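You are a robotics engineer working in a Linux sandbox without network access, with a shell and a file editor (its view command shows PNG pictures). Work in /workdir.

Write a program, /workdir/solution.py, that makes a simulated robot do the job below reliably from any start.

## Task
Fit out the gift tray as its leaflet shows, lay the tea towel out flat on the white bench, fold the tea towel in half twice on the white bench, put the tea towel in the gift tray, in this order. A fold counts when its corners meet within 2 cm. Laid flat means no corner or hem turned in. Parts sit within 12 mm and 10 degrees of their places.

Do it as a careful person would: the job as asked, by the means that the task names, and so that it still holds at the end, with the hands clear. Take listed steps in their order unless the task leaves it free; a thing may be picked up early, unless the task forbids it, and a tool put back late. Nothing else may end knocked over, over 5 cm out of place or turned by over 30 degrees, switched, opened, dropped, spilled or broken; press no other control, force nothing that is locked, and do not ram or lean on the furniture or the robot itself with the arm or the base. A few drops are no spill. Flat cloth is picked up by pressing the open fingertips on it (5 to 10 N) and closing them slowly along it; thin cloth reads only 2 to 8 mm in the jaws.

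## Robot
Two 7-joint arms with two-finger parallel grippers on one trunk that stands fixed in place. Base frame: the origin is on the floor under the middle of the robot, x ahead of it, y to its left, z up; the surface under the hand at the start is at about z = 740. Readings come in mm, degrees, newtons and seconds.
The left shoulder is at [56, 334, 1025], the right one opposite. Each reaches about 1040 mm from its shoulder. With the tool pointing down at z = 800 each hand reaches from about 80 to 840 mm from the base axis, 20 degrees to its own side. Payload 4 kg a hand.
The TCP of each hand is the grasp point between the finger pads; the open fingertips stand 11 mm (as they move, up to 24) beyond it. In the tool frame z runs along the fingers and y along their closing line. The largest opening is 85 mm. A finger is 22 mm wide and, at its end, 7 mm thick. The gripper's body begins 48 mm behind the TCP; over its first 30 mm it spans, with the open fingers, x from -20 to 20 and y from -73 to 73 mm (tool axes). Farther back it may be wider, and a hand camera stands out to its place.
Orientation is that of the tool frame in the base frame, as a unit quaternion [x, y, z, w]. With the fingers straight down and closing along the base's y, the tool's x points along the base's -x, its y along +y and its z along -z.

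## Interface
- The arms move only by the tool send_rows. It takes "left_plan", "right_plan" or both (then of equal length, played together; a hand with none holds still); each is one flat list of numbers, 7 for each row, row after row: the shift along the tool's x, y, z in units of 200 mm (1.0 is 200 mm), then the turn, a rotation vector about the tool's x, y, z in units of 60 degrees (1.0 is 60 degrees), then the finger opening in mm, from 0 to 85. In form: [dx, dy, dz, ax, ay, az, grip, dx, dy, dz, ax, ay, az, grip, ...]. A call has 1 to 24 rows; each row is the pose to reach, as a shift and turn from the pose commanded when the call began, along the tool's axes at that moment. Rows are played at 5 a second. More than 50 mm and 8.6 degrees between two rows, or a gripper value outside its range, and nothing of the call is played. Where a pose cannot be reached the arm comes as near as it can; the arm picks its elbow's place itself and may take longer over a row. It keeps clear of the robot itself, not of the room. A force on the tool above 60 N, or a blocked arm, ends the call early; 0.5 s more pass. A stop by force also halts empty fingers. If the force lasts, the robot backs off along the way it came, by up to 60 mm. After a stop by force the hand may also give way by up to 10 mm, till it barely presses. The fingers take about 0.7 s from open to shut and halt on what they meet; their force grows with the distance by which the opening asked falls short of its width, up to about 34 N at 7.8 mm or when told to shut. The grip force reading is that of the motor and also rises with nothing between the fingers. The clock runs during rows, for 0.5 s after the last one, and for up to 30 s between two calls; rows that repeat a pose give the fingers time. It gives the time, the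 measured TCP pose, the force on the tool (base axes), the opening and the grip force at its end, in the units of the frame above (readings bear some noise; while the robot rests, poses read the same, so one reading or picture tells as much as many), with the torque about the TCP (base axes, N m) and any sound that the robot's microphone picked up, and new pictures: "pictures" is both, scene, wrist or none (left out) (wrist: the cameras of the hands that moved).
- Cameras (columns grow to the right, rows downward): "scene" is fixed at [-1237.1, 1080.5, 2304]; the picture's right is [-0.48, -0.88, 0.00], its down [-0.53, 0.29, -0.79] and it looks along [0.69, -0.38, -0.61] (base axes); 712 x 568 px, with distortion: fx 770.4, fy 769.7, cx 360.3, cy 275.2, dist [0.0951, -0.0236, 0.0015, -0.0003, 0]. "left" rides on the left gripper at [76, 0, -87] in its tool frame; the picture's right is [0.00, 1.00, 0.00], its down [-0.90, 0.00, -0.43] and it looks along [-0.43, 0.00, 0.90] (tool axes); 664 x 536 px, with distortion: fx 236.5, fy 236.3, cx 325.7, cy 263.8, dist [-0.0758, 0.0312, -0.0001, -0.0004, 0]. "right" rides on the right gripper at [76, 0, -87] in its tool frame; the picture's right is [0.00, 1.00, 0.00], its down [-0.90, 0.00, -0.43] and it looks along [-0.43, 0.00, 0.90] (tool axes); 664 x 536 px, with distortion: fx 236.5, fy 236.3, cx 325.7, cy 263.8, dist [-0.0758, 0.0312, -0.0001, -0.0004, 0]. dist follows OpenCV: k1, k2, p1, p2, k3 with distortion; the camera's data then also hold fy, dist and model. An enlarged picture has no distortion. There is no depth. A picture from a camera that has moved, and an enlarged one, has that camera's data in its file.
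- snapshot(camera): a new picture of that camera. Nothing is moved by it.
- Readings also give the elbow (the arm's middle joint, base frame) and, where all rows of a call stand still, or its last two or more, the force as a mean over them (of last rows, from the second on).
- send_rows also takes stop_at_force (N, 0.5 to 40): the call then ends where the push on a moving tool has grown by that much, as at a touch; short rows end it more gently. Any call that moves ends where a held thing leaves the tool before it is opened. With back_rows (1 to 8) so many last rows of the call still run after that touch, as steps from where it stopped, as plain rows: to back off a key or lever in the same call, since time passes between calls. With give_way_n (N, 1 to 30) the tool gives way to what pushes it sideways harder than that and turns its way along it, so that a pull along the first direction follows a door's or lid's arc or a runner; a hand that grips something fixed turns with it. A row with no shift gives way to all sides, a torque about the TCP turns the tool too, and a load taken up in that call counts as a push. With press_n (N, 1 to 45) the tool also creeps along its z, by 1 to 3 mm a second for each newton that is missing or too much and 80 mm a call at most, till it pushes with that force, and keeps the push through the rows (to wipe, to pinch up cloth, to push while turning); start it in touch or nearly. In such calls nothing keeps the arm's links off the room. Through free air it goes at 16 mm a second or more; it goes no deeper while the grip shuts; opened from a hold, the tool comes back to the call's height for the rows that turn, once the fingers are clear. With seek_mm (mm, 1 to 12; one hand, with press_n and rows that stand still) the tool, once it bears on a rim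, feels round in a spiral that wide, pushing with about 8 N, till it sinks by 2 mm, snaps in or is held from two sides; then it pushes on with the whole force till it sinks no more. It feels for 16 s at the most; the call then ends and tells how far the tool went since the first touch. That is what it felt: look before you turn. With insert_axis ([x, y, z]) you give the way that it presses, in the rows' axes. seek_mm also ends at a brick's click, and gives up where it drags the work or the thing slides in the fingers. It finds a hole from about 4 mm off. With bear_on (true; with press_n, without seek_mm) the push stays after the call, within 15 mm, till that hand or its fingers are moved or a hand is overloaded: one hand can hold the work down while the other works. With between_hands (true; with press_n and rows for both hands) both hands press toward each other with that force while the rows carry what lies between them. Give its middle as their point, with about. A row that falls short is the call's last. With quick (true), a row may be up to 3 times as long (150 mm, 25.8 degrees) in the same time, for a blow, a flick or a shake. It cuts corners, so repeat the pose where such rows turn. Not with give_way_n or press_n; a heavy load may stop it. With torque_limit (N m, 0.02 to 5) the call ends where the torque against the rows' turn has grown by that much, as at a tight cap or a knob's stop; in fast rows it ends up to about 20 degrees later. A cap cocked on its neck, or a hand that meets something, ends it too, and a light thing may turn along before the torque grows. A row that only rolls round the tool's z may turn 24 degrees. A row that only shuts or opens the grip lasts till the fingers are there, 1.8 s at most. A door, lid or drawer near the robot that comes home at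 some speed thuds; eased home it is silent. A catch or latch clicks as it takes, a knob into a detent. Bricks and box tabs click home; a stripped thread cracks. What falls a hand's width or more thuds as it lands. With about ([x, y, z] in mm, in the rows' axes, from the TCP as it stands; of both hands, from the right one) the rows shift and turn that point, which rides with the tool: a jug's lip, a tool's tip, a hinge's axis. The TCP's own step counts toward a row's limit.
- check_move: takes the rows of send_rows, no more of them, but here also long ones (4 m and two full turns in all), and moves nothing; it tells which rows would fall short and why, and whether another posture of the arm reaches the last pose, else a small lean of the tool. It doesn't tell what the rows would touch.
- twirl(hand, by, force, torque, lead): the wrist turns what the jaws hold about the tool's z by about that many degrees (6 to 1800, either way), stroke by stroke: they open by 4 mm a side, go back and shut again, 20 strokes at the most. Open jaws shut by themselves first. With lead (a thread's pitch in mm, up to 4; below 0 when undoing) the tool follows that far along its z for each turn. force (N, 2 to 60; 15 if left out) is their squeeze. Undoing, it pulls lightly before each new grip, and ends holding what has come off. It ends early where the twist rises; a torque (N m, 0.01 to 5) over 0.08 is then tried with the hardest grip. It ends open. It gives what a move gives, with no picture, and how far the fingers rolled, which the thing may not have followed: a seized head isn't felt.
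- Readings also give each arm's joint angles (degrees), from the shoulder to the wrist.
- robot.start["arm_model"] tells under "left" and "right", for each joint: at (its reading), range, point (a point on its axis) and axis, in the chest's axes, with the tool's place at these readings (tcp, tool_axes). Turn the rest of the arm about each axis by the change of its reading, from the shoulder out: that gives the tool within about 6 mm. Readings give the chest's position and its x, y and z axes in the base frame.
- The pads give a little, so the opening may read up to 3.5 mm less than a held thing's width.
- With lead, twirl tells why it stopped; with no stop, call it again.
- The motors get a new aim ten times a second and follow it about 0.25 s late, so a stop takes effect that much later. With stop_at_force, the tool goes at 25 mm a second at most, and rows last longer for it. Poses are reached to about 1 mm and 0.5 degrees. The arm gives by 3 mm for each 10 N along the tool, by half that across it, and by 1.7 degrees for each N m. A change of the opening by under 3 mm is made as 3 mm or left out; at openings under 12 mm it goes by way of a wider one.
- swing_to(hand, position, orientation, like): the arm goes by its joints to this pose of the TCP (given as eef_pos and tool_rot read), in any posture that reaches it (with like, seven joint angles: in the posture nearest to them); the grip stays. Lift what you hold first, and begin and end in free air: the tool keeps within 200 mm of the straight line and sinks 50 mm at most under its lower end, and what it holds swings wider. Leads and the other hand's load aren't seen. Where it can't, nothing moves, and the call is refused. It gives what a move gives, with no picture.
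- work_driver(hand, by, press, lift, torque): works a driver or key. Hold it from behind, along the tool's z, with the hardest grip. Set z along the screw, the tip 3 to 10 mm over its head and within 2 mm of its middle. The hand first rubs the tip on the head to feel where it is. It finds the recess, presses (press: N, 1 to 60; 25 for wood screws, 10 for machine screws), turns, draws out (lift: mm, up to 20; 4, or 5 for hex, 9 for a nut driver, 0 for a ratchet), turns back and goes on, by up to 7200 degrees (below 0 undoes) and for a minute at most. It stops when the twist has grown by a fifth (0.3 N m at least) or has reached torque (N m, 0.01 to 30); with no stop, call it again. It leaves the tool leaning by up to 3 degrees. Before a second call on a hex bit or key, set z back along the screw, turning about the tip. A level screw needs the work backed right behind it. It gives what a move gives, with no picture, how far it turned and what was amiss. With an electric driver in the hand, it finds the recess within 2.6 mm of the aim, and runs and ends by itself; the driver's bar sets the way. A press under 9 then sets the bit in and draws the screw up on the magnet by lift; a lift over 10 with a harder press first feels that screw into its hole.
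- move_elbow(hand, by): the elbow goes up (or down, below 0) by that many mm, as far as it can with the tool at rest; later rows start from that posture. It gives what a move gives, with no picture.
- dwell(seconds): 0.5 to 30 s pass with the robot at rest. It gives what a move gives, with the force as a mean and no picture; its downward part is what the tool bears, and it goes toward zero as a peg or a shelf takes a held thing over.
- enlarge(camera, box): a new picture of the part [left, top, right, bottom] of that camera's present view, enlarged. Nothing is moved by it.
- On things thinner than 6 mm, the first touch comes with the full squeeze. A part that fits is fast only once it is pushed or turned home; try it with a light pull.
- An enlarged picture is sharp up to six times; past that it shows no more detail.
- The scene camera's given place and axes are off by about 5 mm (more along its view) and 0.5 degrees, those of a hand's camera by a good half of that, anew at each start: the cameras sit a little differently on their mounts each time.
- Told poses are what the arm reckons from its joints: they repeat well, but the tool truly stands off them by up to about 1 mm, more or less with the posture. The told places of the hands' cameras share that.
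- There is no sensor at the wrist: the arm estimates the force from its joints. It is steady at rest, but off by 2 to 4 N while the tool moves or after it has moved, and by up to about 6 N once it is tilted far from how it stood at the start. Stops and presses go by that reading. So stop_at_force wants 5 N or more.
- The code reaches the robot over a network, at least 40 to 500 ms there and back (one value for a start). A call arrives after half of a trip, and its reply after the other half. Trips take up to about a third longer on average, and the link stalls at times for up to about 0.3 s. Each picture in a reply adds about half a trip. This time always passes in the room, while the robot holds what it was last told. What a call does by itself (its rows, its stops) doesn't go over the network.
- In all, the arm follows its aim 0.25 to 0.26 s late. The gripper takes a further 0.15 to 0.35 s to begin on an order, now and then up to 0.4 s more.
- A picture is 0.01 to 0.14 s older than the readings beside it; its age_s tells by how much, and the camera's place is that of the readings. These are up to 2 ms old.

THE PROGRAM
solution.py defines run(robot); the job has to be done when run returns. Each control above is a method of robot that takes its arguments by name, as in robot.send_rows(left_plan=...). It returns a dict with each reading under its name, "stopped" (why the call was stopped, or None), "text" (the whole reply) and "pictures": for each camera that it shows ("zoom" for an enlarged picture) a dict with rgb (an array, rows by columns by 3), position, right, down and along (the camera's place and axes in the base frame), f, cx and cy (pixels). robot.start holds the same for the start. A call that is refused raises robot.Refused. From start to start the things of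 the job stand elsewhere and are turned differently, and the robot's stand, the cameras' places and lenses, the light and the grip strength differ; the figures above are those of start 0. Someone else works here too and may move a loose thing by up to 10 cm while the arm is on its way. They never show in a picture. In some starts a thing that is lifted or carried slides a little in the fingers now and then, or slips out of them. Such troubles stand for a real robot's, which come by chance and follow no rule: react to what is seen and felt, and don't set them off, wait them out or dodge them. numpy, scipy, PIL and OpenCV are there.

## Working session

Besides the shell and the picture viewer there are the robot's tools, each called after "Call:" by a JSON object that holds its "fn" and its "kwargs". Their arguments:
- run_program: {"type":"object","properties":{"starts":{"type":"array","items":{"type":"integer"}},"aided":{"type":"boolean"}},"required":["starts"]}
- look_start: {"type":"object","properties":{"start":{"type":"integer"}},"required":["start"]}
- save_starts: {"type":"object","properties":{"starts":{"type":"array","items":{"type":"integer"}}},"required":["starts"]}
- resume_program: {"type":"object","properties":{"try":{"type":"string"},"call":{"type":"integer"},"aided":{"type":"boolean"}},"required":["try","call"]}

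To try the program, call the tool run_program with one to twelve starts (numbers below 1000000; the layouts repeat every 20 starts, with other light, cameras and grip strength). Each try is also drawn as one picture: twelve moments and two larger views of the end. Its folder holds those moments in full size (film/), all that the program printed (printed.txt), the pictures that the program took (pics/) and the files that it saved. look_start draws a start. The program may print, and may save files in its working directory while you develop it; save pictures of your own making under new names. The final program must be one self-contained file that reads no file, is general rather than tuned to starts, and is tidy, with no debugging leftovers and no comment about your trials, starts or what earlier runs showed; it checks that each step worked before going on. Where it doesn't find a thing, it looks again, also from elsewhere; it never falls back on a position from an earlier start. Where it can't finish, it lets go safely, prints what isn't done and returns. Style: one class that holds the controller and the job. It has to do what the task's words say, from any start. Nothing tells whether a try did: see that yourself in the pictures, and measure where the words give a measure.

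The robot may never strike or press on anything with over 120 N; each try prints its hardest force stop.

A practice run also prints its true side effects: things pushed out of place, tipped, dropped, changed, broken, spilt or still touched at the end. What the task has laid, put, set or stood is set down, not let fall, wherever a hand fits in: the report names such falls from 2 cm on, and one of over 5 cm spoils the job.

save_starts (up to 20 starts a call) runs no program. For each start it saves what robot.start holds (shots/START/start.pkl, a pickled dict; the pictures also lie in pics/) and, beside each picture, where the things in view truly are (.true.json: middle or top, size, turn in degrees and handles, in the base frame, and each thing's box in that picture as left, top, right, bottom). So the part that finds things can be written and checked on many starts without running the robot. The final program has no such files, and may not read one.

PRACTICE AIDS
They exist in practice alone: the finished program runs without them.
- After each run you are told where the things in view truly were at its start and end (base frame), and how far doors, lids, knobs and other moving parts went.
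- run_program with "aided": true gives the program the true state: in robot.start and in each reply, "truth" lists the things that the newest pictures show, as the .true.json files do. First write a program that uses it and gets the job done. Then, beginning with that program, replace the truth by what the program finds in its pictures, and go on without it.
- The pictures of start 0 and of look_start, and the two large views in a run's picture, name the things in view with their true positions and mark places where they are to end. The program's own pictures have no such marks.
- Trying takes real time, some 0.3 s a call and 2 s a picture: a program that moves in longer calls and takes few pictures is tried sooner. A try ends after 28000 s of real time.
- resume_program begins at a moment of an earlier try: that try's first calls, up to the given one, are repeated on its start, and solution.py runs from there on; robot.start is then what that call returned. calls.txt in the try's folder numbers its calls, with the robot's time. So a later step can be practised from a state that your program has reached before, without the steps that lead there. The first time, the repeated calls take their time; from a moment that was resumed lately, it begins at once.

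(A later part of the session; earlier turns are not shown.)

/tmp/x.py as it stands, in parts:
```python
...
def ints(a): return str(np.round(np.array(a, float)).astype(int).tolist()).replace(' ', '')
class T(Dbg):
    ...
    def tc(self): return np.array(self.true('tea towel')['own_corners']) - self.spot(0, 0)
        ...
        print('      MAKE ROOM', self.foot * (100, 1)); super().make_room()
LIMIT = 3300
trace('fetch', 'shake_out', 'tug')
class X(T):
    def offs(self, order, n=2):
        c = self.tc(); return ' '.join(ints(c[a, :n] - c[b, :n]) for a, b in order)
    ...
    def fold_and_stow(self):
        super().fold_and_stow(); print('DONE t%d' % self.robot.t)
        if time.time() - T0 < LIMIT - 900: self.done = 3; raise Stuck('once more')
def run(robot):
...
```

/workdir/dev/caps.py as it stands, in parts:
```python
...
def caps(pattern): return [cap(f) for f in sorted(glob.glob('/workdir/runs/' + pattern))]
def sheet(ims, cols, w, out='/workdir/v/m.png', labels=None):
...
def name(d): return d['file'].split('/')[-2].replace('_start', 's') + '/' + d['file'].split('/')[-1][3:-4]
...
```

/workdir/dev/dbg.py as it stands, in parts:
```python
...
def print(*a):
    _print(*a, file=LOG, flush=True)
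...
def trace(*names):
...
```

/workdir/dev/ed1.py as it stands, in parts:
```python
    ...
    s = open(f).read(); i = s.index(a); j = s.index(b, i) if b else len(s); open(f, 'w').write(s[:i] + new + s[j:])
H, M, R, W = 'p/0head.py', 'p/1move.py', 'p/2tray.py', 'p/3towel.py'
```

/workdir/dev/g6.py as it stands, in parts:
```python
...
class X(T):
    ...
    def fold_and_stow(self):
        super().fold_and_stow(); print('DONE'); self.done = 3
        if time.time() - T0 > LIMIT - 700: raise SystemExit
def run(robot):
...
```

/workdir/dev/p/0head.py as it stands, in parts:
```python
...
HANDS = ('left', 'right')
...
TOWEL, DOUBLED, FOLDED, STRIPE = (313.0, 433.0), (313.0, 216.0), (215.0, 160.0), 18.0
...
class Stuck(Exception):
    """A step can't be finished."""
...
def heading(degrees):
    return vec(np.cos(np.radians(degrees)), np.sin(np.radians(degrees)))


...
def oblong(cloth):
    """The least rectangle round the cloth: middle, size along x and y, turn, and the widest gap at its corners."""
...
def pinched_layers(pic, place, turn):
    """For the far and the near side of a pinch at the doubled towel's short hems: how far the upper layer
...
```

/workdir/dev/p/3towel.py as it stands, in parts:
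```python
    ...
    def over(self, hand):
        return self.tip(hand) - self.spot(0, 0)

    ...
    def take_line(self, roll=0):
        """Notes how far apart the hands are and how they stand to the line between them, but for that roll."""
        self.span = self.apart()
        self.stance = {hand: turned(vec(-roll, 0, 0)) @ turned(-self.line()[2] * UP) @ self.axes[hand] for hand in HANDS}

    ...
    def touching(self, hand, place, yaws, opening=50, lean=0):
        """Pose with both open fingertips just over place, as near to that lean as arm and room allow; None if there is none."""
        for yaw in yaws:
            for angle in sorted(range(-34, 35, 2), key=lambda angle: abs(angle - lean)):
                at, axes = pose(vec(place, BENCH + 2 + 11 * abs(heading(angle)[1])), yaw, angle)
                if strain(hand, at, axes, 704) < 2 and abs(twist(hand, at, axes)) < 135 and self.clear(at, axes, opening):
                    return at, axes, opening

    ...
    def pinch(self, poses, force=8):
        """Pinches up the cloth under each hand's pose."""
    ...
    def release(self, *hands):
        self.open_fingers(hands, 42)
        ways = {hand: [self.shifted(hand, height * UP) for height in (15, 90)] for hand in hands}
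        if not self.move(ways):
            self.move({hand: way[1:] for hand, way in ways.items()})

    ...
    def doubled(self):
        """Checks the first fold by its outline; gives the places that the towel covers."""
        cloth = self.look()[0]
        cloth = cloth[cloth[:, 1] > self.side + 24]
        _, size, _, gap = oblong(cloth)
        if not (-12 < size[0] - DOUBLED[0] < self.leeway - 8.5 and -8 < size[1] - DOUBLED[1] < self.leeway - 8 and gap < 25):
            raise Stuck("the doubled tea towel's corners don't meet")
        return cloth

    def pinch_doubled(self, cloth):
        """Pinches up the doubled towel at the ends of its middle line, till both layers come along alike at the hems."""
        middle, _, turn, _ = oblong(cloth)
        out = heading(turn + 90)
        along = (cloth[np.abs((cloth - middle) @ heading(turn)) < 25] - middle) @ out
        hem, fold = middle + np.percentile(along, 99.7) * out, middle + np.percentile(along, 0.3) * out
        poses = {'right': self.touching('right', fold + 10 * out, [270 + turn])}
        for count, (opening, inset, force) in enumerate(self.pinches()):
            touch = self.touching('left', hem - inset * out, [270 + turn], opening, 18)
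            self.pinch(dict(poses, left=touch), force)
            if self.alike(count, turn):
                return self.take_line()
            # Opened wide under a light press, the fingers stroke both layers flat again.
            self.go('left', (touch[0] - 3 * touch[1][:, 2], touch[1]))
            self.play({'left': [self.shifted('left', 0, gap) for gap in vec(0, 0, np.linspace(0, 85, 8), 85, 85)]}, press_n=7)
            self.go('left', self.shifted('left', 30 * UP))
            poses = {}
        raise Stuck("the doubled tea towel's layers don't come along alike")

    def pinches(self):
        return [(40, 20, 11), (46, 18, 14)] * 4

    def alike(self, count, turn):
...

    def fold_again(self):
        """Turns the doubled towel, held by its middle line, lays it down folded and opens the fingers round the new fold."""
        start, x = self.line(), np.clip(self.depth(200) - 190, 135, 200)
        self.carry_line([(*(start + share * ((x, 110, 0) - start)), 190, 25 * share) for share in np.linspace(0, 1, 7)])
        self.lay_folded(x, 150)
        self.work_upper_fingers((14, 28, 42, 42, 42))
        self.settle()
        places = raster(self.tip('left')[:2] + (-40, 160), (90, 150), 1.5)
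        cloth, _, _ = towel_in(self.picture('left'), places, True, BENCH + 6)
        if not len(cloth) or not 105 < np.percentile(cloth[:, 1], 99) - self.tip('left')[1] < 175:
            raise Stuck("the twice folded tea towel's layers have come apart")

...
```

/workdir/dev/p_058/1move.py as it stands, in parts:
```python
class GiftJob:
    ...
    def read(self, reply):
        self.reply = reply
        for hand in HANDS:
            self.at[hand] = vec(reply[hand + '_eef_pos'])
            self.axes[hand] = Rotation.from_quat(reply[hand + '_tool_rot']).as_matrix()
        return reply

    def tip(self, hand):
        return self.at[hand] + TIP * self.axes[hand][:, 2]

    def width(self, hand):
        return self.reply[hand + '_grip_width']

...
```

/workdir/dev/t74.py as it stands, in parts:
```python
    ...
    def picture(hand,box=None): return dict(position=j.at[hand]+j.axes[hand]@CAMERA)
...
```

```bash
cd /workdir; for s in 129 130 136; do echo "== $s"; grep -v -E 'TRIAL|reset|  low |grab|stretch|^      \[' runs/059_start$s/log.txt | cut -c1-165 | awk '!(/pinch l \[/ && /y2[67][0-9] l1[678]/)' | awk '/!!/{f=1} f' | head -75; done
```

```text
== 129
#370 t884 !! the doubled tea towel's layers don't come along alike
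#379 t912 fetch () -> None
#383 t918 lookl [143,162] a12 []  m1 | 0.13 [[153,214,1],[199,196,1],[147,190,3],[101,133,1]] [49,73,96,52,24,116]
#387   pinch l [181,293] y270 l0 z0 w10.0>8.5
#424 t1028 lookr [225,511] a-6 ['396/32']  m8 | 0.57 [[67,556,36],[261,202,1],[8,47,20],[228,357,1]] [405,380,258,297,512,158]
#428   pinch r [231,231] y212 l20 z2 w8.1>3.2
      LAY -1
#441 t1069 lookl [271,400] a-9 ['345/83', '245/183']  m14 | 0.77 [[84,407,15],[60,28,8],[166,53,1],[333,368,1]] [379,356,252,109,363,436]
#445   pinch l [58,373] y172 l4 z2 w3.6>3.6
#489 t1185 lookr [218,538] a-2 ['104/324', '409/19']  m7 | 0.54 [[67,540,60],[263,190,1],[48,28,24],[222,375,2]] [405,388,233,270,513,189]
#493   pinch r [62,56] y292 l0 z-0 w3.6>3.2
#499   pinch l [198,396] y255 l0 z-1 w2.3>2.3
      LAY -1
#513 t1248 lookl [213,424] a0 ['173/255', '303/125']  m9 | 0.64 [[181,442,1],[216,20,1],[67,16,4],[43,397,3]] [423,381,145,149,441,414]
#517   pinch l [171,423] y273 l0 z-1 w4.4>2.9
#557 t1367 lookr [232,538] a-2 ['438/15']  m9 | 0.55 [[62,550,78],[282,216,1],[39,34,20],[242,355,1]] [407,380,276,304,519,144]
   #561 short right [427. 390. 779.] for [426. 395. 792.] [ 72.  73.  22.  34. -11.  56. -28.]
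#561   pinch r [253,241] y216 l22 z2 w5.2>2.3
      LAY -1
#577 t1416 lookl [212,428] a-5 ['423/14', '134/294']  m7 | 0.63 [[54,430,9],[68,23,3],[212,3,1],[234,413,1]] [407,410,180,145,455,423]
#581   pinch l [235,365] y183 l1 z-1 w2.3>2.3 r [203,72] y172 l1 z-1 w2.9>2.9
      LAY 1
#594 t1458 lookl [306,434] a-2 ['411/17', '421/7'] n[25,-4] m14 | 0.95 [[43,471,1],[32,45,6],[343,36,1],[304,434,9]] [426,399,263,311,528,474]
#598   pinch l [318,388] y186 l0 z-1 w2.9>2.9 r [322,97] y183 l8 z0 w4.0>3.6
      LAY 1
#611 t1506 lookl [310,427] a-1 ['411/17', '420/8'] n[2,1] m15 | 0.97 [[32,464,1],[26,39,6],[338,31,1],[314,426,4]] [425,395,284,312,530,482]
#615   pinch l [321,381] y177 l0 z-1 w2.9>2.9 r [312,92] y185 l4 z-1 w3.6>3.2
      LAY 1
#628 t1553 lookl [313,425] a0 ['324/104', '423/5'] n[-2,2] m15 | 0.96 [[28,460,1],[34,31,6],[347,42,1],[314,425,2]] [429,384,288,313,525,483]
#632   pinch l [42,414] y181 l0 z-1 w3.2>2.3 r [48,78] y182 l0 z-1 w7.2>3.6
      LAY -1
   #637 stopped: in row 15 (right hand): the held thing left the tool
#637 t1580 !! the tea towel was lost on the way
#645 t1601 lookl [175,165] a-17 []  m3 | 0.17 [[203,250,25],[156,244,16],[200,205,3],[211,274,1]] [48,69,34,60,50,64]
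#649   pinch l [232,158] y169 l0 z3 w7.5>6.0
#735 t1810 lookr [194,560] a0 ['298/130']  m5 | 0.44 [[86,23,8],[230,374,8],[61,547,63],[235,206,13]] [379,386,236,248,527,168]
#739   pinch r [214,219] y193 l21 z3 w3.2>2.3
      LAY -1
#753 t1856 lookl [218,398] a0 ['401/27', '294/134'] n[112,97] m6 | 0.58 [[229,1,4],[201,409,8],[74,390,11],[46,26,18]] [408,365,185,128,418,413]
#757   pinch l [188,364] y185 l0 z-1 w4.4>2.9 r [199,50] y190 l8 z-0 w10.4>9.6
      LAY 1
TIME UP
== 130
#361 t749 !! the doubled tea towel's layers don't come along alike
#370 t775 fetch () -> None
#374 t780 lookl [143,182] a7 []  m3 | 0.14 [[216,278,1],[206,268,1],[199,218,1],[160,237,1]] [14,43,69,50,62,55]
#378   pinch l [229,242] y189 l0 z5 w8.5>4.4
#443 t927 lookr [207,524] a0 ['295/133']  m4 | 0.44 [[58,555,86],[190,201,1],[52,32,8],[248,367,1]] [387,388,280,218,528,175]
#447   pinch r [83,68] y290 l0 z-1 w4.1>4.1
#453   pinch l [228,353] y153 l0 z-1 w8.9>3.0
      LAY -1
#471 t996 lookl [223,448] a-1 ['434/4', '397/31'] n[105,140] m5 | 0.71 [[231,454,2],[208,29,1],[74,30,6],[51,405,4]] [425,375,186,134,452,407]
#475   pinch l [214,394] y178 l0 z-1 w7.8>3.0 r [194,67] y175 l0 z-1 w4.1>3.7
      LAY 1
#488 t1040 lookl [310,437] a1 ['420/8', '418/10'] n[-1,-1] m15 | 0.97 [[334,450,1],[340,31,1],[26,20,4],[28,429,20]] [419,409,307,314,528,506]
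      STROKE smooth l[41,419]+[-1,14] r[45,36]+[-8,-7]
#495 t1056 lookl [309,431] a0 ['420/8', '426/8'] n[-2,-1] m15 | 0.97 [[332,452,1],[336,30,1],[22,21,6],[25,433,15]] [422,412,307,314,530,509]
      STROKE smooth l[311,427]+[7,1] r[318,43]+[1,-13]
#502 t1072 lookl [310,444] a-1 ['429/2', '424/7'] n[-5,-1] m15 | 1.0 [[339,451,1],[335,22,1],[21,21,6],[30,430,14]] [429,409,309,314,534,509]
#506   pinch l [320,388] y179 l9 z0 w6.7>1.9 r [312,88] y183 l1 z-1 w6.3>3.0
      LAY 1
#519 t1116 lookl [306,435] a0 ['396/32', '423/9'] n[9,2] m15 | 0.95 [[317,387,1],[333,17,1],[28,16,8],[36,424,15]] [370,408,283,305,470,504]
      STROKE smooth l[310,405]+[15,30] r[317,45]+[7,-13]
#526 t1132 lookl [305,421] a-2 ['393/35', '409/19'] n[9,5] m15 | 0.93 [[330,394,3],[341,28,1],[34,34,8],[49,432,13]] [366,398,283,307,466,498]
#530   pinch l [327,360] y178 l11 z0 w2.2>1.9 r [321,97] y179 l0 z-1 w2.2>2.2
      LAY 1
#543 t1172 lookl [308,386] a1 ['379/49', '357/71'] n[17,-4] m13 | 0.84 [[308,391,2],[339,43,1],[28,36,8],[39,366,1]] [349,330,270,311,452,440]
#547   pinch l [49,357] y187 l12 z1 w4.4>4.4
#604 t1315 lookr [225,506] a0 ['307/121']  m7 | 0.47 [[218,376,1],[59,66,1],[244,219,1],[65,538,88]] [348,375,239,240,159,479]
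#608   pinch r [208,239] y215 l9 z0 w3.0>3.0
      LAY -1
#625 t1367 lookl [224,444] a0 ['434/2', '147/281']  m7 | 0.61 [[170,459,8],[230,31,1],[66,18,3],[48,394,3]] [432,376,138,164,453,406]
#629   pinch l [164,400] y194 l0 z-1 w8.5>3.3 r [211,74] y184 l0 z-1 w3.7>3.7
      LAY 1
#642 t1410 lookl [308,425] a1 ['409/19', '409/19'] n[-2,1] m15 | 0.95 [[334,442,1],[338,33,1],[26,27,4],[24,429,16]] [409,402,310,312,516,505]
      STROKE smooth l[308,408]+[1,20] r[319,46]+[1,-9]
#649 t1425 lookl [307,429] a1 ['429/1', '406/22'] n[2,2] m15 | 0.96 [[331,464,1],[339,33,1],[29,30,4],[24,429,16]] [431,399,309,310,528,506]
      STROKE smooth l[42,405]+[-1,21] r[47,46]+[-8,-11]
#656 t1441 lookl [308,426] a1 ['421/7', '412/16'] n[5,-1] m15 | 0.95 [[328,461,1],[335,38,1],[23,28,5],[23,431,15]] [423,403,306,312,529,501]
      STROKE smooth l[41,408]+[-9,21] r[41,44]+[-8,-1]
#663 t1457 lookl [307,419] a1 ['417/11', '411/17'] n[6,-1] m15 | 0.94 [[318,464,1],[328,47,1],[17,34,5],[16,437,15]] [417,403,303,311,524,499]
#667   pinch l [301,403] y181 l2 z-1 w2.2>2.2 r [305,111] y183 l0 z-1 w3.0>2.2
      LAY 1
#680 t1497 lookl [304,443] a-1 ['418/10', '418/10'] n[-2,10] m15 | 0.95 [[347,444,3],[332,26,1],[32,24,5],[38,432,17]] [418,408,309,300,525,501]
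      STROKE smooth l[54,421]+[-12,13] r[49,39]+[-10,-7]
#687 t1512 lookl [306,433] a0 ['424/4', '417/11'] n[-7,8] m15 | 0.96 [[335,456,2],[332,29,1],[25,22,5],[24,429,17]] [427,407,312,307,533,505]
      STROKE smooth l[310,421]+[1,7] r[317,43]+[12,-7]
#694 t1528 lookl [310,434] a1 ['432/2', '417/11'] n[-3,1] m15 | 0.98 [[335,460,4],[340,28,1],[30,22,5],[26,427,17]] [432,405,311,310,533,507]
#698   pinch l [311,404] y176 l5 z-1 w2.2>2.2 r [328,86] y178 l0 z-1 w1.9>0.7
#702   pinch r [324,86] y179 l0 z-1 w3.0>3.0
      LAY 1
#716 t1585 lookl [303,420] a0 ['417/11', '403/25'] n[13,1] m14 | 0.91 [[351,451,1],[352,35,1],[39,40,6],[59,430,18]] [416,390,293,313,516,492]
      STROKE smooth l[73,421]+[-30,9] r[57,54]+[-1,-26]
#723 t1602 lookl [308,432] a1 ['418/10', '426/10'] n[-4,1] m15 | 0.97 [[339,458,1],[350,39,1],[37,24,6],[34,434,14]] [419,410,306,313,528,506]
      STROKE smooth l[313,416]+[1,14] r[331,51]+[1,-1]
#730 t1617 lookl [308,432] a2 ['429/2', '426/10'] n[-2,2] m15 | 0.98 [[338,469,1],[350,40,1],[37,25,5],[34,434,14]] [429,409,306,313,536,505]
      STROKE smooth l[46,419]+[-1,10] r[57,40]+[-9,-1]
#737 t1633 lookl [309,432] a1 ['427/3', '426/10'] n[-2,-1] m15 | 0.98 [[338,467,1],[345,39,1],[30,28,5],[34,437,13]] [428,409,305,315,536,505]
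FLAT t1633 foot [-21.  425.9] 0.98
      STROKE bring_in_reach l[319,209]+[0,-24] r[75,199]+[0,-24]
#744 t1653 lookl [309,434] a0 ['421/7', '420/8'] n[-2,1] m15 | 0.96 [[339,445,1],[344,24,1],[31,9,5],[35,412,12]] [421,403,305,313,533,496]
#748   pinch l [324,232] y181 l1 z-1 w3.3>3.0 r [44,222] y181 l2 z-1 w3.3>3.0
#759 t1695 lookl [316,215] a0 ['214/214', '214/214']  m8 | 0.5 [[329,322,4],[326,328,4],[11,330,3],[24,295,16]] [6,39,306,315,318,304]
FOLD1 t1695 true [-3,6] [-13,35]
#765   pinch r [171,123] y270 l0 z-1 w4.1>4.1 l [172,303] y269 l17 z2 w5.9>3.3
TIME UP
== 136
#305 t667 !! the doubled tea towel's layers don't come along alike
#314 t692 fetch () -> None
#318 t697 lookl [151,179] a1 []  m1 | 0.16 [[173,184,1],[157,260,4],[233,240,1],[242,176,1]] [77,64,69,78,82,119]
#322   pinch l [233,169] y159 l0 z1 w4.3>3.1
#368 t812 lookr [231,536] a-3 ['418/11']  m6 | 0.51 [[256,404,18],[63,34,1],[210,206,10],[62,547,91]] [417,380,251,226,203,520]
#372   pinch r [69,77] y328 l0 z-1 w3.6>3.1
#378   pinch l [234,374] y149 l0 z-1 w10.3>10.0
      LAY -1
#392 t877 lookl [196,428] a-2 ['427/1', '400/28'] n[131,146] m6 | 0.58 [[74,436,6],[65,36,5],[193,27,9],[212,455,3]] [400,428,139,128,425,444]
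#396   pinch l [194,417] y177 l0 z-0 w2.9>2.9 r [181,68] y177 l0 z-1 w2.9>2.9
      LAY 1
#410 t924 lookl [308,430] a0 ['426/2', '427/5'] n[1,2] m15 | 0.98 [[13,463,2],[18,31,3],[328,34,9],[324,463,1]] [432,429,311,310,532,529]
      STROKE smooth l[32,452]+[-1,1] r[38,48]+[-14,-1]
#417 t940 lookl [312,429] a-1 ['427/1', '427/3'] n[1,-1] m15 | 0.99 [[14,464,2],[7,33,3],[322,30,8],[325,461,1]] [431,431,311,315,532,533]
FLAT t940 foot [  0. 332.] 0.99
      STROKE bring_in_reach l[267,200]+[0,-34] r[75,206]+[0,-34]
#424 t959 lookl [311,422] a-1 ['415/13', '426/3'] n[1,1] m15 | 0.98 [[19,436,2],[9,5,3],[321,3,9],[331,425,1]] [431,422,312,312,527,529]
#428   pinch l [306,211] y178 l9 z1 w2.9>2.9 r [30,223] y178 l0 z-1 w2.9>2.9
#439 t1001 lookl [320,214] a0 ['214/214', '214/214']  m8 | 0.51 [[6,318,4],[10,328,3],[327,326,1],[320,321,3]] [10,8,314,317,321,310]
FOLD1 t1001 true [7,5] [4,10]
#439 t1001 !! the doubled tea towel's corners don't meet
#442 t1007 fetch () -> None
#446 t1012 lookl [320,215] a0 ['213/215', '213/215']  m8 | 0.51 [[6,318,4],[10,328,3],[327,326,1],[320,321,3]] [10,8,314,317,321,310]
#450   pinch l [25,288] y178 l13 z2 w3.1>2.9
#493 t1119 lookr [203,564] a-0 ['253/175']  m6 | 0.44 [[61,544,73],[155,222,1],[87,18,16],[256,356,1]] [343,378,280,215,529,167]
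#497   pinch r [87,51] y323 l0 z-2 w2.9>2.4
#503   pinch l [201,367] y254 l0 z-1 w2.4>2.4
      LAY -1
#521 t1194 lookl [220,444] a0 ['403/25', '426/2'] n[158,116] m11 | 0.66 [[207,489,14],[187,102,4],[69,45,14],[90,464,6]] [387,419,119,131,464,374]
   #525 stopped: in row 3 (right hand): the held thing left the tool
#526   pinch l [195,430] y185 l0 z-0 w2.9>1.9 r [210,150] y174 l0 z-1 w0.8>0.4
#530   pinch r [209,149] y174 l0 z-1 w3.6>3.1
      LAY 1
#543 t1254 lookl [303,429] a2 ['386/42', '416/12'] n[-1,7] m15 | 0.92 [[328,449,8],[319,76,1],[50,35,1],[16,435,1]] [373,401,312,272,498,469]
#547   pinch l [308,386] y177 l9 z1 w4.3>4.0 r [306,122] y209 l10 z0 w4.3>3.6
      LAY 1
#560 t1298 lookl [295,430] a2 ['367/61', '428/6'] n[2,30] m15 | 0.89 [[327,440,12],[307,79,5],[56,4,1],[21,431,1]] [361,428,306,261,513,453]
      STROKE smooth l[306,430]+[1,22]
#560 t1298 !! the tea towel lies out of reach
#563 t1303 lookl [296,431] a2 ['367/61', '428/6'] n[2,30] m15 | 0.89 [[327,440,12],[307,79,5],[56,4,1],[21,431,1]] [361,428,306,261,513,453]
   #567 stopped: in row 6 (left hand): the held thing left the tool
#568   pinch l [40,394] y184 l2 z-1 w0.0>0.0 r [75,50] y186 l13 z1 w0.0>0.0
   #572 stopped: in row 6 (left hand): the held thing left the tool
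#572   pinch l [41,396] y183 l1 z-1 w7.2>0.0 r [74,46] y187 l14 z0 w3.6>3.1
#572 t1329 !! the tea towel wasn't pinched up
#581 t1353 lookl [170,214] a33 ['129/299']  m2 | 0.21 [[118,273,16],[175,257,14],[202,192,37],[274,234,5]] [59,89,161,74,118,102]
#585   pinch l [148,310] y117 l0 z-0 w6.8>6.5
#636 t1477 lookr [201,549] a-3 ['121/307', '185/243']  m5 | 0.44 [[50,21,9],[204,351,13],[65,540,52],[241,178,2]] [364,405,247,237,520,177]
#640   pinch r [55,60] y331 l0 z-1 w3.1>3.1
#646   pinch l [170,360] y244 l0 z-0 w3.6>3.1
      LAY -1
#666 t1553 lookl [214,430] a0 ['416/12', '343/85'] n[145,96] m6 | 0.59 [[46,49,1],[79,441,9],[199,479,1],[220,70,3]] [393,409,175,126,456,396]
#670   pinch l [186,441] y189 l0 z-1 w3.6>3.6 r [205,112] y179 l0 z-1 w2.9>2.4
      LAY 1
#683 t1597 lookl [309,440] a0 ['432/3', '429/10'] n[-7,14] m15 | 0.97 [[21,39,4],[26,466,1],[335,475,1],[326,42,1]] [427,433,305,309,537,519]
      STROKE smooth l[39,459]+[-1,10] r[41,54]+[-11,-1]
#690 t1613 lookl [312,439] a0 ['429/3', '433/9'] n[-1,2] m15 | 1.0 [[13,40,4],[26,473,1],[336,472,1],[326,43,1]] [433,429,313,310,539,524]
#694   pinch l [315,415] y175 l12 z2 w2.4>2.4 r [312,101] y177 l11 z0 w6.8>1.9
      LAY 1
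#708 t1659 lookl [306,426] a-1 ['408/20', '430/7'] n[6,10] m15 | 0.94 [[24,33,6],[36,464,1],[338,430,1],[329,31,1]] [431,399,305,303,506,522]
      STROKE smooth l[313,435]+[1,24] r[305,45]+[13,-7]
#715 t1675 lookl [306,432] a0 ['430/6', '432/9'] n[4,4] m15 | 0.98 [[26,30,5],[37,462,1],[338,454,1],[337,31,1]] [432,423,311,301,526,525]
      STROKE smooth l[51,451]+[-12,1] r[46,43]+[-1,-1]
#722 t1691 lookl [308,430] a0 ['430/6', '432/9'] n[-8,7] m15 | 1.0 [[26,28,5],[29,460,1],[338,454,1],[337,31,1]] [432,423,311,309,528,528]
#726   pinch l [317,400] y173 l13 z1 w7.6>1.9 r [322,92] y178 l14 z1 w7.2>1.9
      LAY 1
#740 t1738 lookl [303,432] a1 ['427/3', '430/8'] n[-7,20] m13 | 0.94 [[27,34,5],[23,466,1],[332,469,1],[325,44,1]] [432,425,298,309,531,518]
      STROKE smooth l[38,456]+[-6,1] r[46,49]+[-28,-1]
#747 t1755 lookl [309,431] a-2 ['426/3', '432/8'] n[-2,1] m15 | 0.98 [[1,36,6],[20,468,1],[331,458,1],[313,34,1]] [432,424,312,311,535,523]
      STROKE smooth l[35,457]+[-10,1] r[21,49]+[-1,-1]
#754 t1771 lookl [313,430] a-1 ['430/4', '432/8'] n[-4,1] m15 | 0.98 [[1,36,5],[13,468,1],[325,462,1],[313,34,1]] [432,428,312,312,535,527]
#758   pinch l [27,408] y181 l2 z-1 w6.0>2.9 r [24,103] y178 l1 z-1 w4.0>3.1
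      LAY -1
   #761 stopped: in row 2 (left hand): the held thing left the tool
#762 t1795 !! the tea towel was lost on the way
```

```bash
cd /workdir; cat dev/p/1move.py
```

```text
class GiftJob:
    """Controls the two arms and does the job."""

    def __init__(self, robot):
        self.robot = robot
        self.at, self.axes, self.white, self.yaw = {}, {}, {}, {}
        self.read(robot.start)
        self.grip = {hand: min(85.0, self.width(hand)) for hand in HANDS}
        self.fix = {hand: np.zeros(6) for hand in HANDS}
        self.tray, self.skew, self.room_made, self.groove = None, 0.0, False, 0.4
        self.done, self.leeway = 0, 15.0
        self.edge = self.side = self.board = self.foot = self.span = self.stance = None

    # Moving

    def read(self, reply):
        self.reply = reply
        for hand in HANDS:
            self.at[hand] = vec(reply[hand + '_eef_pos'])
            self.axes[hand] = Rotation.from_quat(reply[hand + '_tool_rot']).as_matrix()
        return reply

    def tip(self, hand):
        return self.at[hand] + TIP * self.axes[hand][:, 2]

    def width(self, hand):
        return self.reply[hand + '_grip_width']

    def holding(self, hand):
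        return self.grip[hand] in (0, BOX_GRIP) and self.width(hand) > self.grip[hand] + 0.8

    def shifted(self, hand, shift, grip=None):
        return self.at[hand] + shift, self.axes[hand], self.grip[hand] if grip is None else grip

    def play(self, paths, **options):
        """Sends rows of (position, axes, opening) for each hand; tells whether all of them were played."""
        count = max(len(path) for path in paths.values())
        paths = {hand: list(path) + [path[-1]] * (count - len(path)) for hand, path in paths.items()}
        first = 0
        while first < count:
            plans, last, held = {}, min(first + 24, count), list(filter(self.holding, paths))
            for hand, path in paths.items():
                rows, back = [], self.axes[hand].T
                for at, axes, grip in path[first:last]:
                    turn = Rotation.from_matrix(back @ axes).as_rotvec(degrees=True)
                    rows += [*(back @ (at - self.at[hand]) / 200), *(turn / 60), grip]
                    self.grip[hand] = grip
                plans[hand + '_plan'] = [float(value) for value in rows]
            stopped = self.read(self.robot.send_rows(pictures='none', **plans, **options))['stopped']
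            if stopped:
                # Cloth that settles between the fingers ends a call too, though it is still held.
                if 'left the tool' not in stopped or not all(map(self.holding, held)):
                    return False
                row = re.search(r'row (\d+)', stopped)
                first = first + int(row[1]) - 1 if row else last
                continue
            if 'press_n' not in options and any(np.linalg.norm(self.at[hand] - path[last - 1][0]) > 12 for hand, path in paths.items()):
                return False
            first = last
        return True

    def move(self, ways, step=42.0, rest=0, **options):
        """Moves the hands together along straight lines through their (position, axes[, opening]) waypoints."""
        highest = SHOULDER['right'][2] + posture('right', self.at['right'], self.axes['right'])[1][2]
        if 'right' in ways and self.axes['right'][2, 2] < -0.7 and self.reply['right_elbow'][2] < highest - 45:
            self.read(self.robot.move_elbow(hand='right', by=float(highest - self.reply['right_elbow'][2])))
        paths = {hand: [] for hand in ways}
        now = {hand: self.shifted(hand, 0) for hand in ways}
        for k in range(max(len(way) for way in ways.values())):
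            goal = {hand: (*way[min(k, len(way) - 1)], now[hand][2])[:3] for hand, way in ways.items()}
            turns = {hand: turn_between(hand, now[hand], goal[hand]) for hand in ways}
            count = 1 + int(max(max(np.linalg.norm(goal[hand][0] - now[hand][0]) / step,
                                    (abs(yaw) + np.linalg.norm(tilt)) / 7.5) for hand, (yaw, tilt) in turns.items()))
            for hand, (yaw, tilt) in turns.items():
                at, axes, _ = now[hand]
                paths[hand] += [(at + s * (goal[hand][0] - at), turned(s * yaw * UP) @ axes @ turned(s * tilt), goal[hand][2])
                                for s in np.linspace(0, 1, count + 1)[1:]]
            now = goal
        return self.play({hand: path + path[-1:] * rest for hand, path in paths.items()}, **options)

    def go(self, hand, *waypoints, **options):
        return self.move({hand: waypoints}, **options)

    def swing(self, hand, at, axes, like=None):
        """Goes to a pose by the joints, into the posture like that or else the one with the elbow up."""
        if like is None:
            like = vec(SIDE[hand] * -bearing(at - SHOULDER[hand]), 20, 0, 90, 0, 70, SIDE[hand] * -twist(hand, at, axes))
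            like += vec(-25, 5, -40, 10, 15, 0, -15) * (hand == 'left')
        try:
            self.read(self.robot.swing_to(hand=hand, position=at.tolist(), like=vec(like).tolist(),
                                          orientation=Rotation.from_matrix(axes).as_quat().tolist()))
        except self.robot.Refused:
            return self.go(hand, (at, axes))
        return np.linalg.norm(self.at[hand] - at) < 8

    def travel(self, hand, at, axes, rise):
        """Rises and goes with open fingers to a pose in free air; puts right an arm that has got into a twist."""
        way = [self.shifted(hand, UP * max(0, rise - self.tip(hand)[2]))]
        if self.reply[hand + '_joint angles'][5] < 0 and self.axes[hand][2, 2] < -0.7:
            self.go(hand, way.pop(), (PARKED[hand][0], self.axes[hand], 85))
            self.swing(hand, *PARKED[hand])
        arrived = self.go(hand, *way, (at, axes, 85), rest=1)
        joints = self.reply[hand + '_joint angles']
        if at[2] > 900 and not (arrived and abs(joints[0]) < 110 and joints[1] > 5 and -100 < joints[2] < 25 + 45 * (hand == 'right')):
            self.swing(hand, at, axes)

    def park(self, hand):
        if np.linalg.norm(self.at[hand] - PARKED[hand][0]) > 10:
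            self.travel(hand, *PARKED[hand], 900)

    def let_go(self, hand, opening):
        back = -35 * self.axes[hand][:, 2]
        self.go(hand, *[self.shifted(hand, shift, opening) for shift in (0, 0, 0, back, back + 45 * UP)])

    # Looking

    def picture(self, hand, box=None):
        reply = self.robot.enlarge(camera=hand, box=list(box)) if box else self.robot.snapshot(camera=hand)
        pic = corrected(reply['pictures']['zoom' if box else hand], self.fix[hand])
        if hand not in self.white:
            self.white[hand] = bench_colour(pic)
        return dict(pic, white=self.white[hand])

    def view(self, place, z, yaw=180, box=None, hand='left'):
        """Takes a picture with that hand's camera above place."""
        self.travel(hand, *eased(hand, *camera_pose(place, z, yaw), vec(place, BENCH)), min(z - 110, 890))
        return self.picture(hand, box)
```

```bash
cd /workdir/dev; cat ed1.py; cat > /tmp/e.py <<'EOF'
from ed1 import *
s = open('p/3towel.py').read()
a = s.index('    def pinch_doubled(self, cloth):'); b = s.index('    def fold_again(self):')
s = s[:a] + '''    def pinch_doubled(self, cloth):
        """Pinches up the doubled towel at the ends of its middle line, and checks that both layers have come along."""
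        middle, _, turn, _ = oblong(cloth)
        out = heading(turn + 90)
        along = (cloth[np.abs((cloth - middle) @ heading(turn)) < 25] - middle) @ out
        hem, fold = middle + np.percentile(along, 99.7) * out, middle + np.percentile(along, 0.3) * out
        # The leaning fingers bear with their corners on the very hem, where the lower layer sticks out.
        self.pinch({'right': self.touching('right', fold + 10 * out, [270 + turn]),
                    'left': self.touching('left', hem - self.inset() * out, [270 + turn], 48, 18)}, 16)
        if not self.alike(turn):
            self.release(*HANDS)
            raise Stuck("the doubled tea towel's layers don't come along alike")
        self.take_line()

    def inset(self):
        return 11

    def alike(self, turn):
        drawn, laps = pinched_layers(self.picture('left'), self.tip('left')[:2], turn)
        return laps[0] < 11 and laps[1] < 21

''' + s[b:]
s = s.replace("-12 < size[0] - DOUBLED[0] < self.leeway - 8.5 and", "-12 < size[0] - DOUBLED[0] < self.leeway - 5 and")
open('p/3towel.py', 'w').write(s)
g = open('g8.py').read()
a = g.index('    def pinches(self):'); b = g.index('    def fold_again(self):')
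g = g[:a] + '''    def inset(self):
        self.par = int(self.rng.choice((9, 11, 13))); return self.par
    def alike(self, turn):
        drawn, laps = pinched_layers(self.picture('left'), self.tip('left')[:2], turn); c = self.tc()
        print('#%d TRIAL' % self.robot.calls, self.par, 'tip', ints(self.over('left')[:2]), 'drawn', ints(drawn), 'laps', ints(laps), 'true', ints([np.linalg.norm(c[a] - c[b]) for a, b in self.two]), self.offs(self.one), 'w %.1f>%.1f r %.1f' % (self.w['left'], self.width('left'), self.width('right')))
        return True
    def tug(self, place, shift):
        print('      TUG', ints(shift)); super().tug(place, shift)
''' + g[b:]
g = g.replace("trace('fetch', 'shake_out', 'tug')", "trace('fetch', 'shake_out')").replace("LIMIT - 900", "LIMIT - 700").replace('LIMIT = 3300', 'LIMIT = 3100')
open('g9.py', 'w').write(g)
EOF
PYTHONPATH=. python3 /tmp/e.py; cat fbase.py g9.py > /tmp/x.py; ./mk.sh /tmp/x.py; cat t74.py | head -60; python3 t74.py 2>&1 | tail -20
```

```text
import re
def sub(f, a, b):
    s = open(f).read(); assert s.count(a) == 1, (f, a[:60], s.count(a)); open(f, 'w').write(s.replace(a, b))
def between(f, a, b, new):
    s = open(f).read(); i = s.index(a); j = s.index(b, i) if b else len(s); open(f, 'w').write(s[:i] + new + s[j:])
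H, M, R, W = 'p/0head.py', 'p/1move.py', 'p/2tray.py', 'p/3towel.py'
from fake import *
import itertools
G=load()
def marks(j,c,n=5): return [j.spot(c[0]+dx,c[1]+dy)[:2] for dx in (-80,0,80) for dy in (160,80,0,-80,-160)[:n]]
import builtins
for n,((tx,ty,depth),keep) in enumerate(itertools.product(LAYOUTS+((380,-130,400),(480,-130,400),(480,-130,340),(480,-80,400),(430,20,318),(380,20,340)),HANDS[:1])):
    r=Fake(); j=G['X'](r); j.rng=np.random.default_rng(n)
    j.tray=vec(tx,ty); j.edge,j.side,j.board,j.foot=tx-199,ty+135,470,vec(0,depth)
    for h in HANDS: j.swing(h,*PARKED[h])
    r.truth=[dict(name='tea towel',centre=[0,0,0],own_corners=[[530,260,1040],[500,0,1200],[560,0,1100],[530,0,1350]],lies_open=.3,top_z=0,tilt=0,yaw=0)]; j.robot.take(dict(truth=r.truth))
    ap=(299,370) if keep=='right' else (299,205)
    tri=np.array([(70,35),(70,535),ap]); pts=raster((200,300),(200,290),2).reshape(-1,2); pts=pts[[cv2.pointPolygonTest(np.float32(tri),tuple(map(float,p)),False)>0 for p in pts[:]]]
    k=vec(70,35) if keep=='right' else vec(70,535); d=unit(k-ap); nn=heading(bearing(d)+90); nn*=-np.sign(nn[0])
    st=np.array([ap+d*s+nn*(18+w) for s in range(0,400,2) for w in (-3,0,3)])
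    O=j.spot(0,0)[:2]; X=min(depth-160,184)
    def half(l,far=True):
        c,s=flat(j,(X,245)); s[far]=rect(j,(X+(138.5 if far else -138.5),245),(6,l)); return c,s
    q=[(rect(j,(200,260),(150,150)),[]),(pts+O,[st+O]),flat(j,(160,240),l=390),half(400),half(415),half(400,False),flat(j,(X,245))]
    x1=min(172,depth-166); x2=np.clip(depth-190,135,200); stage=[0]
    def look(hand='left',leaflet=False):
        if hand=='left' and not j.holding('right'): j.park('right')
        j.go(hand,(*reaching(hand,j.spot(159,225-70*(hand=='right'),330-40*(hand=='right')),180),85)); 
        f=sys._getframe(1); who=f.f_code.co_name
        if who=='bring_in_reach': return None,None,marks(j,(X,245+j.drag))
        if who=='doubled':
            stage[0]+=1
            if stage[0]>1: return rect(j,(x2,215),(216,156)),[rect(j,(x2,275-15*(stage[0]%2==0)),(216,6))],[]
            return rect(j,(x1,220),(313,220)),[rect(j,(x1+k*138,210),(6,226)) for k in (-1,1)],marks(j,(x1,90),2)
        j.last=(*(q.pop(0) if len(q)>1 else q[0]),marks(j,(X,245))); return j.last
    j.look=look; j.z=dict(a=0,b=0); cnt=[0]
    def lit():
        j.park('right'); cnt[0]+=1; c=j.tray-j.spot(0,0)[:2]
        return rect(j,c+(0,-35),(216,156)),[rect(j,c+(0,25-15*(cnt[0]%2)),(216,6))]
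    j.look_in_tray=lit
    j.look=look; j.measure_bench=lambda:0; j.view_tray=lambda:0; j.survey=lambda:0; j.fetch=lambda:0
    def picture(hand,box=None): return dict(position=j.at[hand]+j.axes[hand]@CAMERA)
    j.picture=picture; j.width=lambda h:max(3.5,j.reply[h+'_grip_width']); j.w=dict(left=3,right=3); G['tints']=lambda *a:np.zeros((3,3,3))
    di=[20,5,5,5,5,5,5,5,5]; G['pinched_layers']=lambda *a:np.array([[18,18],[di.pop(0),0]]); j.worst=lambda o=0:20; G['towel_in']=lambda *a:(rect(j,(x2,200),(216,140)),[],[])
    def ht(pic,place,way,lm):
        h='left' if way>0 else 'right'; z=j.tip(h)[2]-(380 if h=='left' else 470); return vec(place,z) if z<1077 else None
    G['hanging_tip']=ht
    def note(e): print('NOTE',e)
    j.note=note
    j.lowest_point=lambda h:G['GiftJob'].lowest_point(j,h)
    st0=j.stroke
    def st1(p,d,force=5): j.drag=list(d.values())[0][1]; st0(p,d,force)
    j.stroke=st1
    gaps={}; ups={}; play=j.play
    def pl(paths,**o):
        if len(paths)==2:
            for (a,A,_),(b,B,_) in zip(paths['left'],paths['right']):
                s=np.linspace(100,310,8)[:,None]; g=np.linalg.norm((a-s*A[:,2])[:,None]-(b-s*B[:,2]),axis=-1).min(); w=r.where()
                if g<152: gaps[w]=int(min(gaps.get(w,999),g))
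                U=SHOULDER['left']+np.linspace(0,1,20)[:,None]*posture('left',a,A)[1]; g=np.linalg.norm(U[:,None]-(b-np.linspace(60,310,14)[:,None]*B[:,2]),axis=-1).min()
                if g<100: ups[w]=int(min(ups.get(w,999),g))
        return play(paths,**o)
    j.play=pl
    try: j.fold_and_stow()
    except G['Stuck'] as e: print('STUCK',e)
    j.shake_out(); j.give_up()
STUCK once more
430 -130 330 left 372 1 (('unfurl:1293', 'l'), (17, -40, [432, 367, 1119])) (('shake_out:1287', 'l'), (124, 43, [518, -110, 1193])) {} UP {}
STUCK once more
430 -30 340 left 395 1 (('unfurl:1293', 'l'), (16, -50, [437, 409, 1142])) (('shake_out:1287', 'l'), (77, 36, [518, -10, 1193])) {} UP {}
STUCK once more
480 -80 400 left 374 1 (('shake_out:1287', 'l'), (128, 37, [568, -60, 1193])) {} UP {}
STUCK once more
480 20 345 left 399 1 (('smooth:1280', 'r'), (18, -45, [597, 212, 842])) (('shake_out:1287', 'l'), (87, 29, [568, 40, 1193])) {} UP {'put_away:1481': 69, 'put_away:1482': 74}
STUCK once more
380 -130 400 left 368 1 (('unfurl:1293', 'l'), (24, -34, [399, 357, 1083])) (('shake_out:1287', 'l'), (98, 47, [468, -110, 1193])) {} UP {'fold_once:1397': 93}
STUCK once more
480 -130 400 left 373 1 (('shake_out:1287', 'l'), (152, 40, [568, -110, 1193])) {} UP {}
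STUCK once more
480 -130 340 left 373 1 (('shake_out:1287', 'l'), (152, 40, [568, -110, 1193])) {} UP {}
STUCK once more
480 -80 400 left 374 1 (('shake_out:1287', 'l'), (128, 37, [568, -60, 1193])) {} UP {}
STUCK once more
430 20 318 left 399 1 (('unfurl:1293', 'l'), (15, -52, [437, 427, 1142])) (('shake_out:1287', 'l'), (49, 32, [518, 40, 1193])) {} UP {'put_away:1481': 81, 'put_away:1482': 86}
STUCK once more
380 20 340 left 400 1 (('unfurl:1293', 'l'), (21, -46, [398, 432, 1083])) {} UP {'bring_in_reach:1383': 83, 'fold_once:1397': 99, 'put_away:1481': 73, 'put_away:1482': 80}
```

```bash
cd /workdir; cat dev/caps.py; cat dev/lk.py; ls runs/059_start121 | head -30; ls runs/059_start121/pics | sed -n 1,400p | tr '\n' ' ' | cut -c1-1500; sed -n 274,288p runs/059_start121/calls.txt | cut -c1-200
```

```text
import pickle, glob, cv2, numpy as np
def cap(f):
    d = pickle.load(open(f, 'rb')); p = d['pic']
    p['rgb'] = cv2.imdecode(p['rgb'], cv2.IMREAD_COLOR)
    d['file'] = f
    return d
def caps(pattern): return [cap(f) for f in sorted(glob.glob('/workdir/runs/' + pattern))]
def sheet(ims, cols, w, out='/workdir/v/m.png', labels=None):
    h = int(max(w * im.shape[0] / im.shape[1] for im in ims)); tiles = []
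    for i, im in enumerate(ims):
        if im.dtype != np.uint8: im = np.clip(im, 0, 255).astype(np.uint8)
        if im.ndim == 2: im = np.dstack([im] * 3)
        t = np.zeros((h, w, 3), np.uint8); r = cv2.resize(im[..., ::-1], (w, int(w * im.shape[0] / im.shape[1])), interpolation=cv2.INTER_AREA); t[:r.shape[0]] = r
        if labels: cv2.putText(t, str(labels[i]), (3, 13), 0, 0.45, (0, 0, 255), 1)
        tiles.append(t)
    while len(tiles) % cols: tiles.append(tiles[0] * 0)
    cv2.imwrite(out, np.vstack([np.hstack(tiles[i:i + cols]) for i in range(0, len(tiles), cols)]))
def name(d): return d['file'].split('/')[-2].replace('_start', 's') + '/' + d['file'].split('/')[-1][3:-4]
exec(open('/workdir/dev/p/0head.py').read())
np.set_printoptions(precision=1,suppress=True,linewidth=250)
def pic_of(d):
    h=d['args']['camera']
    q=corrected(d['pic'],d['job']['fix'][h])
    return dict(q,white=d['job']['white'][h] if h in d['job']['white'] else bench_colour(q))
def ortho(q,P,z):
    uv=project(q,lift(P,z)).astype(np.float32); return cv2.remap(q['rgb'],uv[...,0],uv[...,1],1)
import sys
from caps import *
ims=[];lab=[]
D=sum([caps(p+'/cap*look*') for p in sys.argv[1].split(',')],[])
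if len(sys.argv)>2: D=eval('D'+sys.argv[2]) if sys.argv[2][0]=='[' else [d for d in D if d['call'] in eval(sys.argv[2])]
cols=int(sys.argv[3]) if len(sys.argv)>3 else 5
for d in D:
    q=pic_of(d); j=d['job']; P=raster((j["edge"]+210,j["side"]+300),(210,298),1.5)
    cl,st,mk=towel_in(q,P,P[...,0]<j["edge"]+np.polyval(j["foot"] if j["foot"][1]!=290 else (0,400),np.clip(P[...,1]-j["side"],20,370))+4); im=ortho(q,P,743).copy()
    def px(p): return tuple(int(v) for v in np.round((p-P[0,0])/1.5)[::-1])
    if len(cl):
        m=np.zeros(P.shape[:2],bool); m[tuple(np.round((cl-P[0,0])/1.5).astype(int).T)]=1; im[m&~ndimage.binary_erosion(m)]=(255,0,0)
    for c in d['truth']['tea towel']['own_corners']: cv2.circle(im,px(vec(c[:2])),4,(0,120,255),1)
    fc=tips(cl,st) if len(cl) else []; fc=[c for c in fc if c[0][0]<j['edge']+370]
    for i,c in enumerate(fc[:4]):
        cv2.line(im,px(c[0]),px(c[0]+36*heading(c[1])),(0,200,0) if i==0 else (255,160,0),2); cv2.line(im,px(c[0]),px(c[0]+18*heading(c[2])),(0,200,0) if i==0 else (255,160,0),2)
    ims.append(im[::-1,::-1]); lab.append(name(d)[3:].split('/')[0]+' #%d '%d['call']+' '.join('%d'%flaw(cl,p) for p in st[:2] if extent(p)>380))
sheet(ims[:30],cols,1600//cols,labels=lab)
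calls.txt
cap001_searchtray.pkl
cap002_survey.pkl
cap003_survey.pkl
cap004_survey.pkl
cap005_survey.pkl
cap006_survey.pkl
cap007_survey.pkl
cap008_survey.pkl
cap009_viewtray.pkl
cap010_finddivider.pkl
cap011_finddivider.pkl
cap012_fitindivider.pkl
cap013_viewtray.pkl
cap014_findbox.pkl
cap015_measurebox.pkl
cap016_measurebox.pkl
cap017_fitinbox.pkl
cap018_viewtray.pkl
cap019_findbox.pkl
cap020_measurebox.pkl
cap021_measurebox.pkl
cap022_fitinbox.pkl
cap023_viewtray.pkl
cap024_findbox.pkl
cap025_measurebox.pkl
cap026_measurebox.pkl
cap027_fitinbox.pkl
cap028_viewtray.pkl
cap029_viewtray.pkl
000_left.json 000_left.png 000_right.json 000_right.png 000_scene.json 000_scene.png 007_left.json 007_left.png 011_right.json 011_right.png 014_zoom.json 014_zoom.png 016_zoom.json 016_zoom.png 019_zoom.json 019_zoom.png 023_zoom.json 023_zoom.png 025_zoom.json 025_zoom.png 028_zoom.json 028_zoom.png 030_zoom.json 030_zoom.png 033_left.json 033_left.png 035_zoom.json 035_zoom.png 042_zoom.json 042_zoom.png 052_zoom.json 052_zoom.png 062_left.json 062_left.png 065_zoom.json 065_zoom.png 067_zoom.json 067_zoom.png 075_zoom.json 075_zoom.png 082_zoom.json 082_zoom.png 090_left.json 090_left.png 092_zoom.json 092_zoom.png 094_zoom.json 094_zoom.png 100_zoom.json 100_zoom.png 107_zoom.json 107_zoom.png 113_left.json 113_left.png 115_zoom.json 115_zoom.png 118_zoom.json 118_zoom.png 124_zoom.json 124_zoom.png 130_zoom.json 130_zoom.png 136_zoom.json 136_zoom.png 138_left.json 138_left.png 140_zoom.json 140_zoom.png 155_right.json 155_right.png 158_right.json 158_right.png 161_right.json 161_right.png 163_right.json 163_right.png 175_left.json 175_left.png 177_left.json 177_left.png 193_zoom.json 193_zoom.png 222_zoom.json 222_zoom.png 241_zoom.json 241_zoom.png 248_zoom.json 248_zoom.png 266_zoom.json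 266_zoom.png 268_zoom.json 268_zoom.png 275_left.json 275_left.png 279_left.json 279_left.png 284_left.json 284_left.png 288_left.json 288_left.png 294_left.json 294_left.png 298_left.json 298_left.png 303_left.json 303_left.png 308_left.json 308_left.png 313_left.json 313_left.png 3
274 619.0 s send_rows
275 621.2 s dwell
276 624.9 s send_rows
277 626.7 s send_rows
278 628.9 s dwell
279 629.1 s snapshot
280 631.4 s send_rows
281 635.0 s send_rows
282 640.7 s send_rows
283 642.4 s send_rows
284 645.0 s send_rows
285 647.3 s send_rows
286 649.7 s send_rows
287 649.9 s enlarge
288 653.1 s send_rows
```

```bash
cd /workdir/dev; cat > v9.py <<'EOF'
from caps import *
D=caps('059_start*/cap*foldagain*')
ims=[];lab=[]
for d in D:
    ims.append(d['pic']['rgb']); lab.append(name(d))
D=caps('059_start*/cap*viewtray*')
for d in D:
    if (name(d).split('/')[0][-3:],d['call']) in (('121',287),('126',335),('122',339)): ims.append(d['pic']['rgb']); lab.append(name(d))
print(lab)
sheet(ims,3,640,labels=lab)
EOF
python3 v9.py
```

```text
['059s121/053_foldagain', '059s122/062_foldagain', '059s126/062_foldagain', '059s121/054_viewtray', '059s122/063_viewtray', '059s126/063_viewtray']
```

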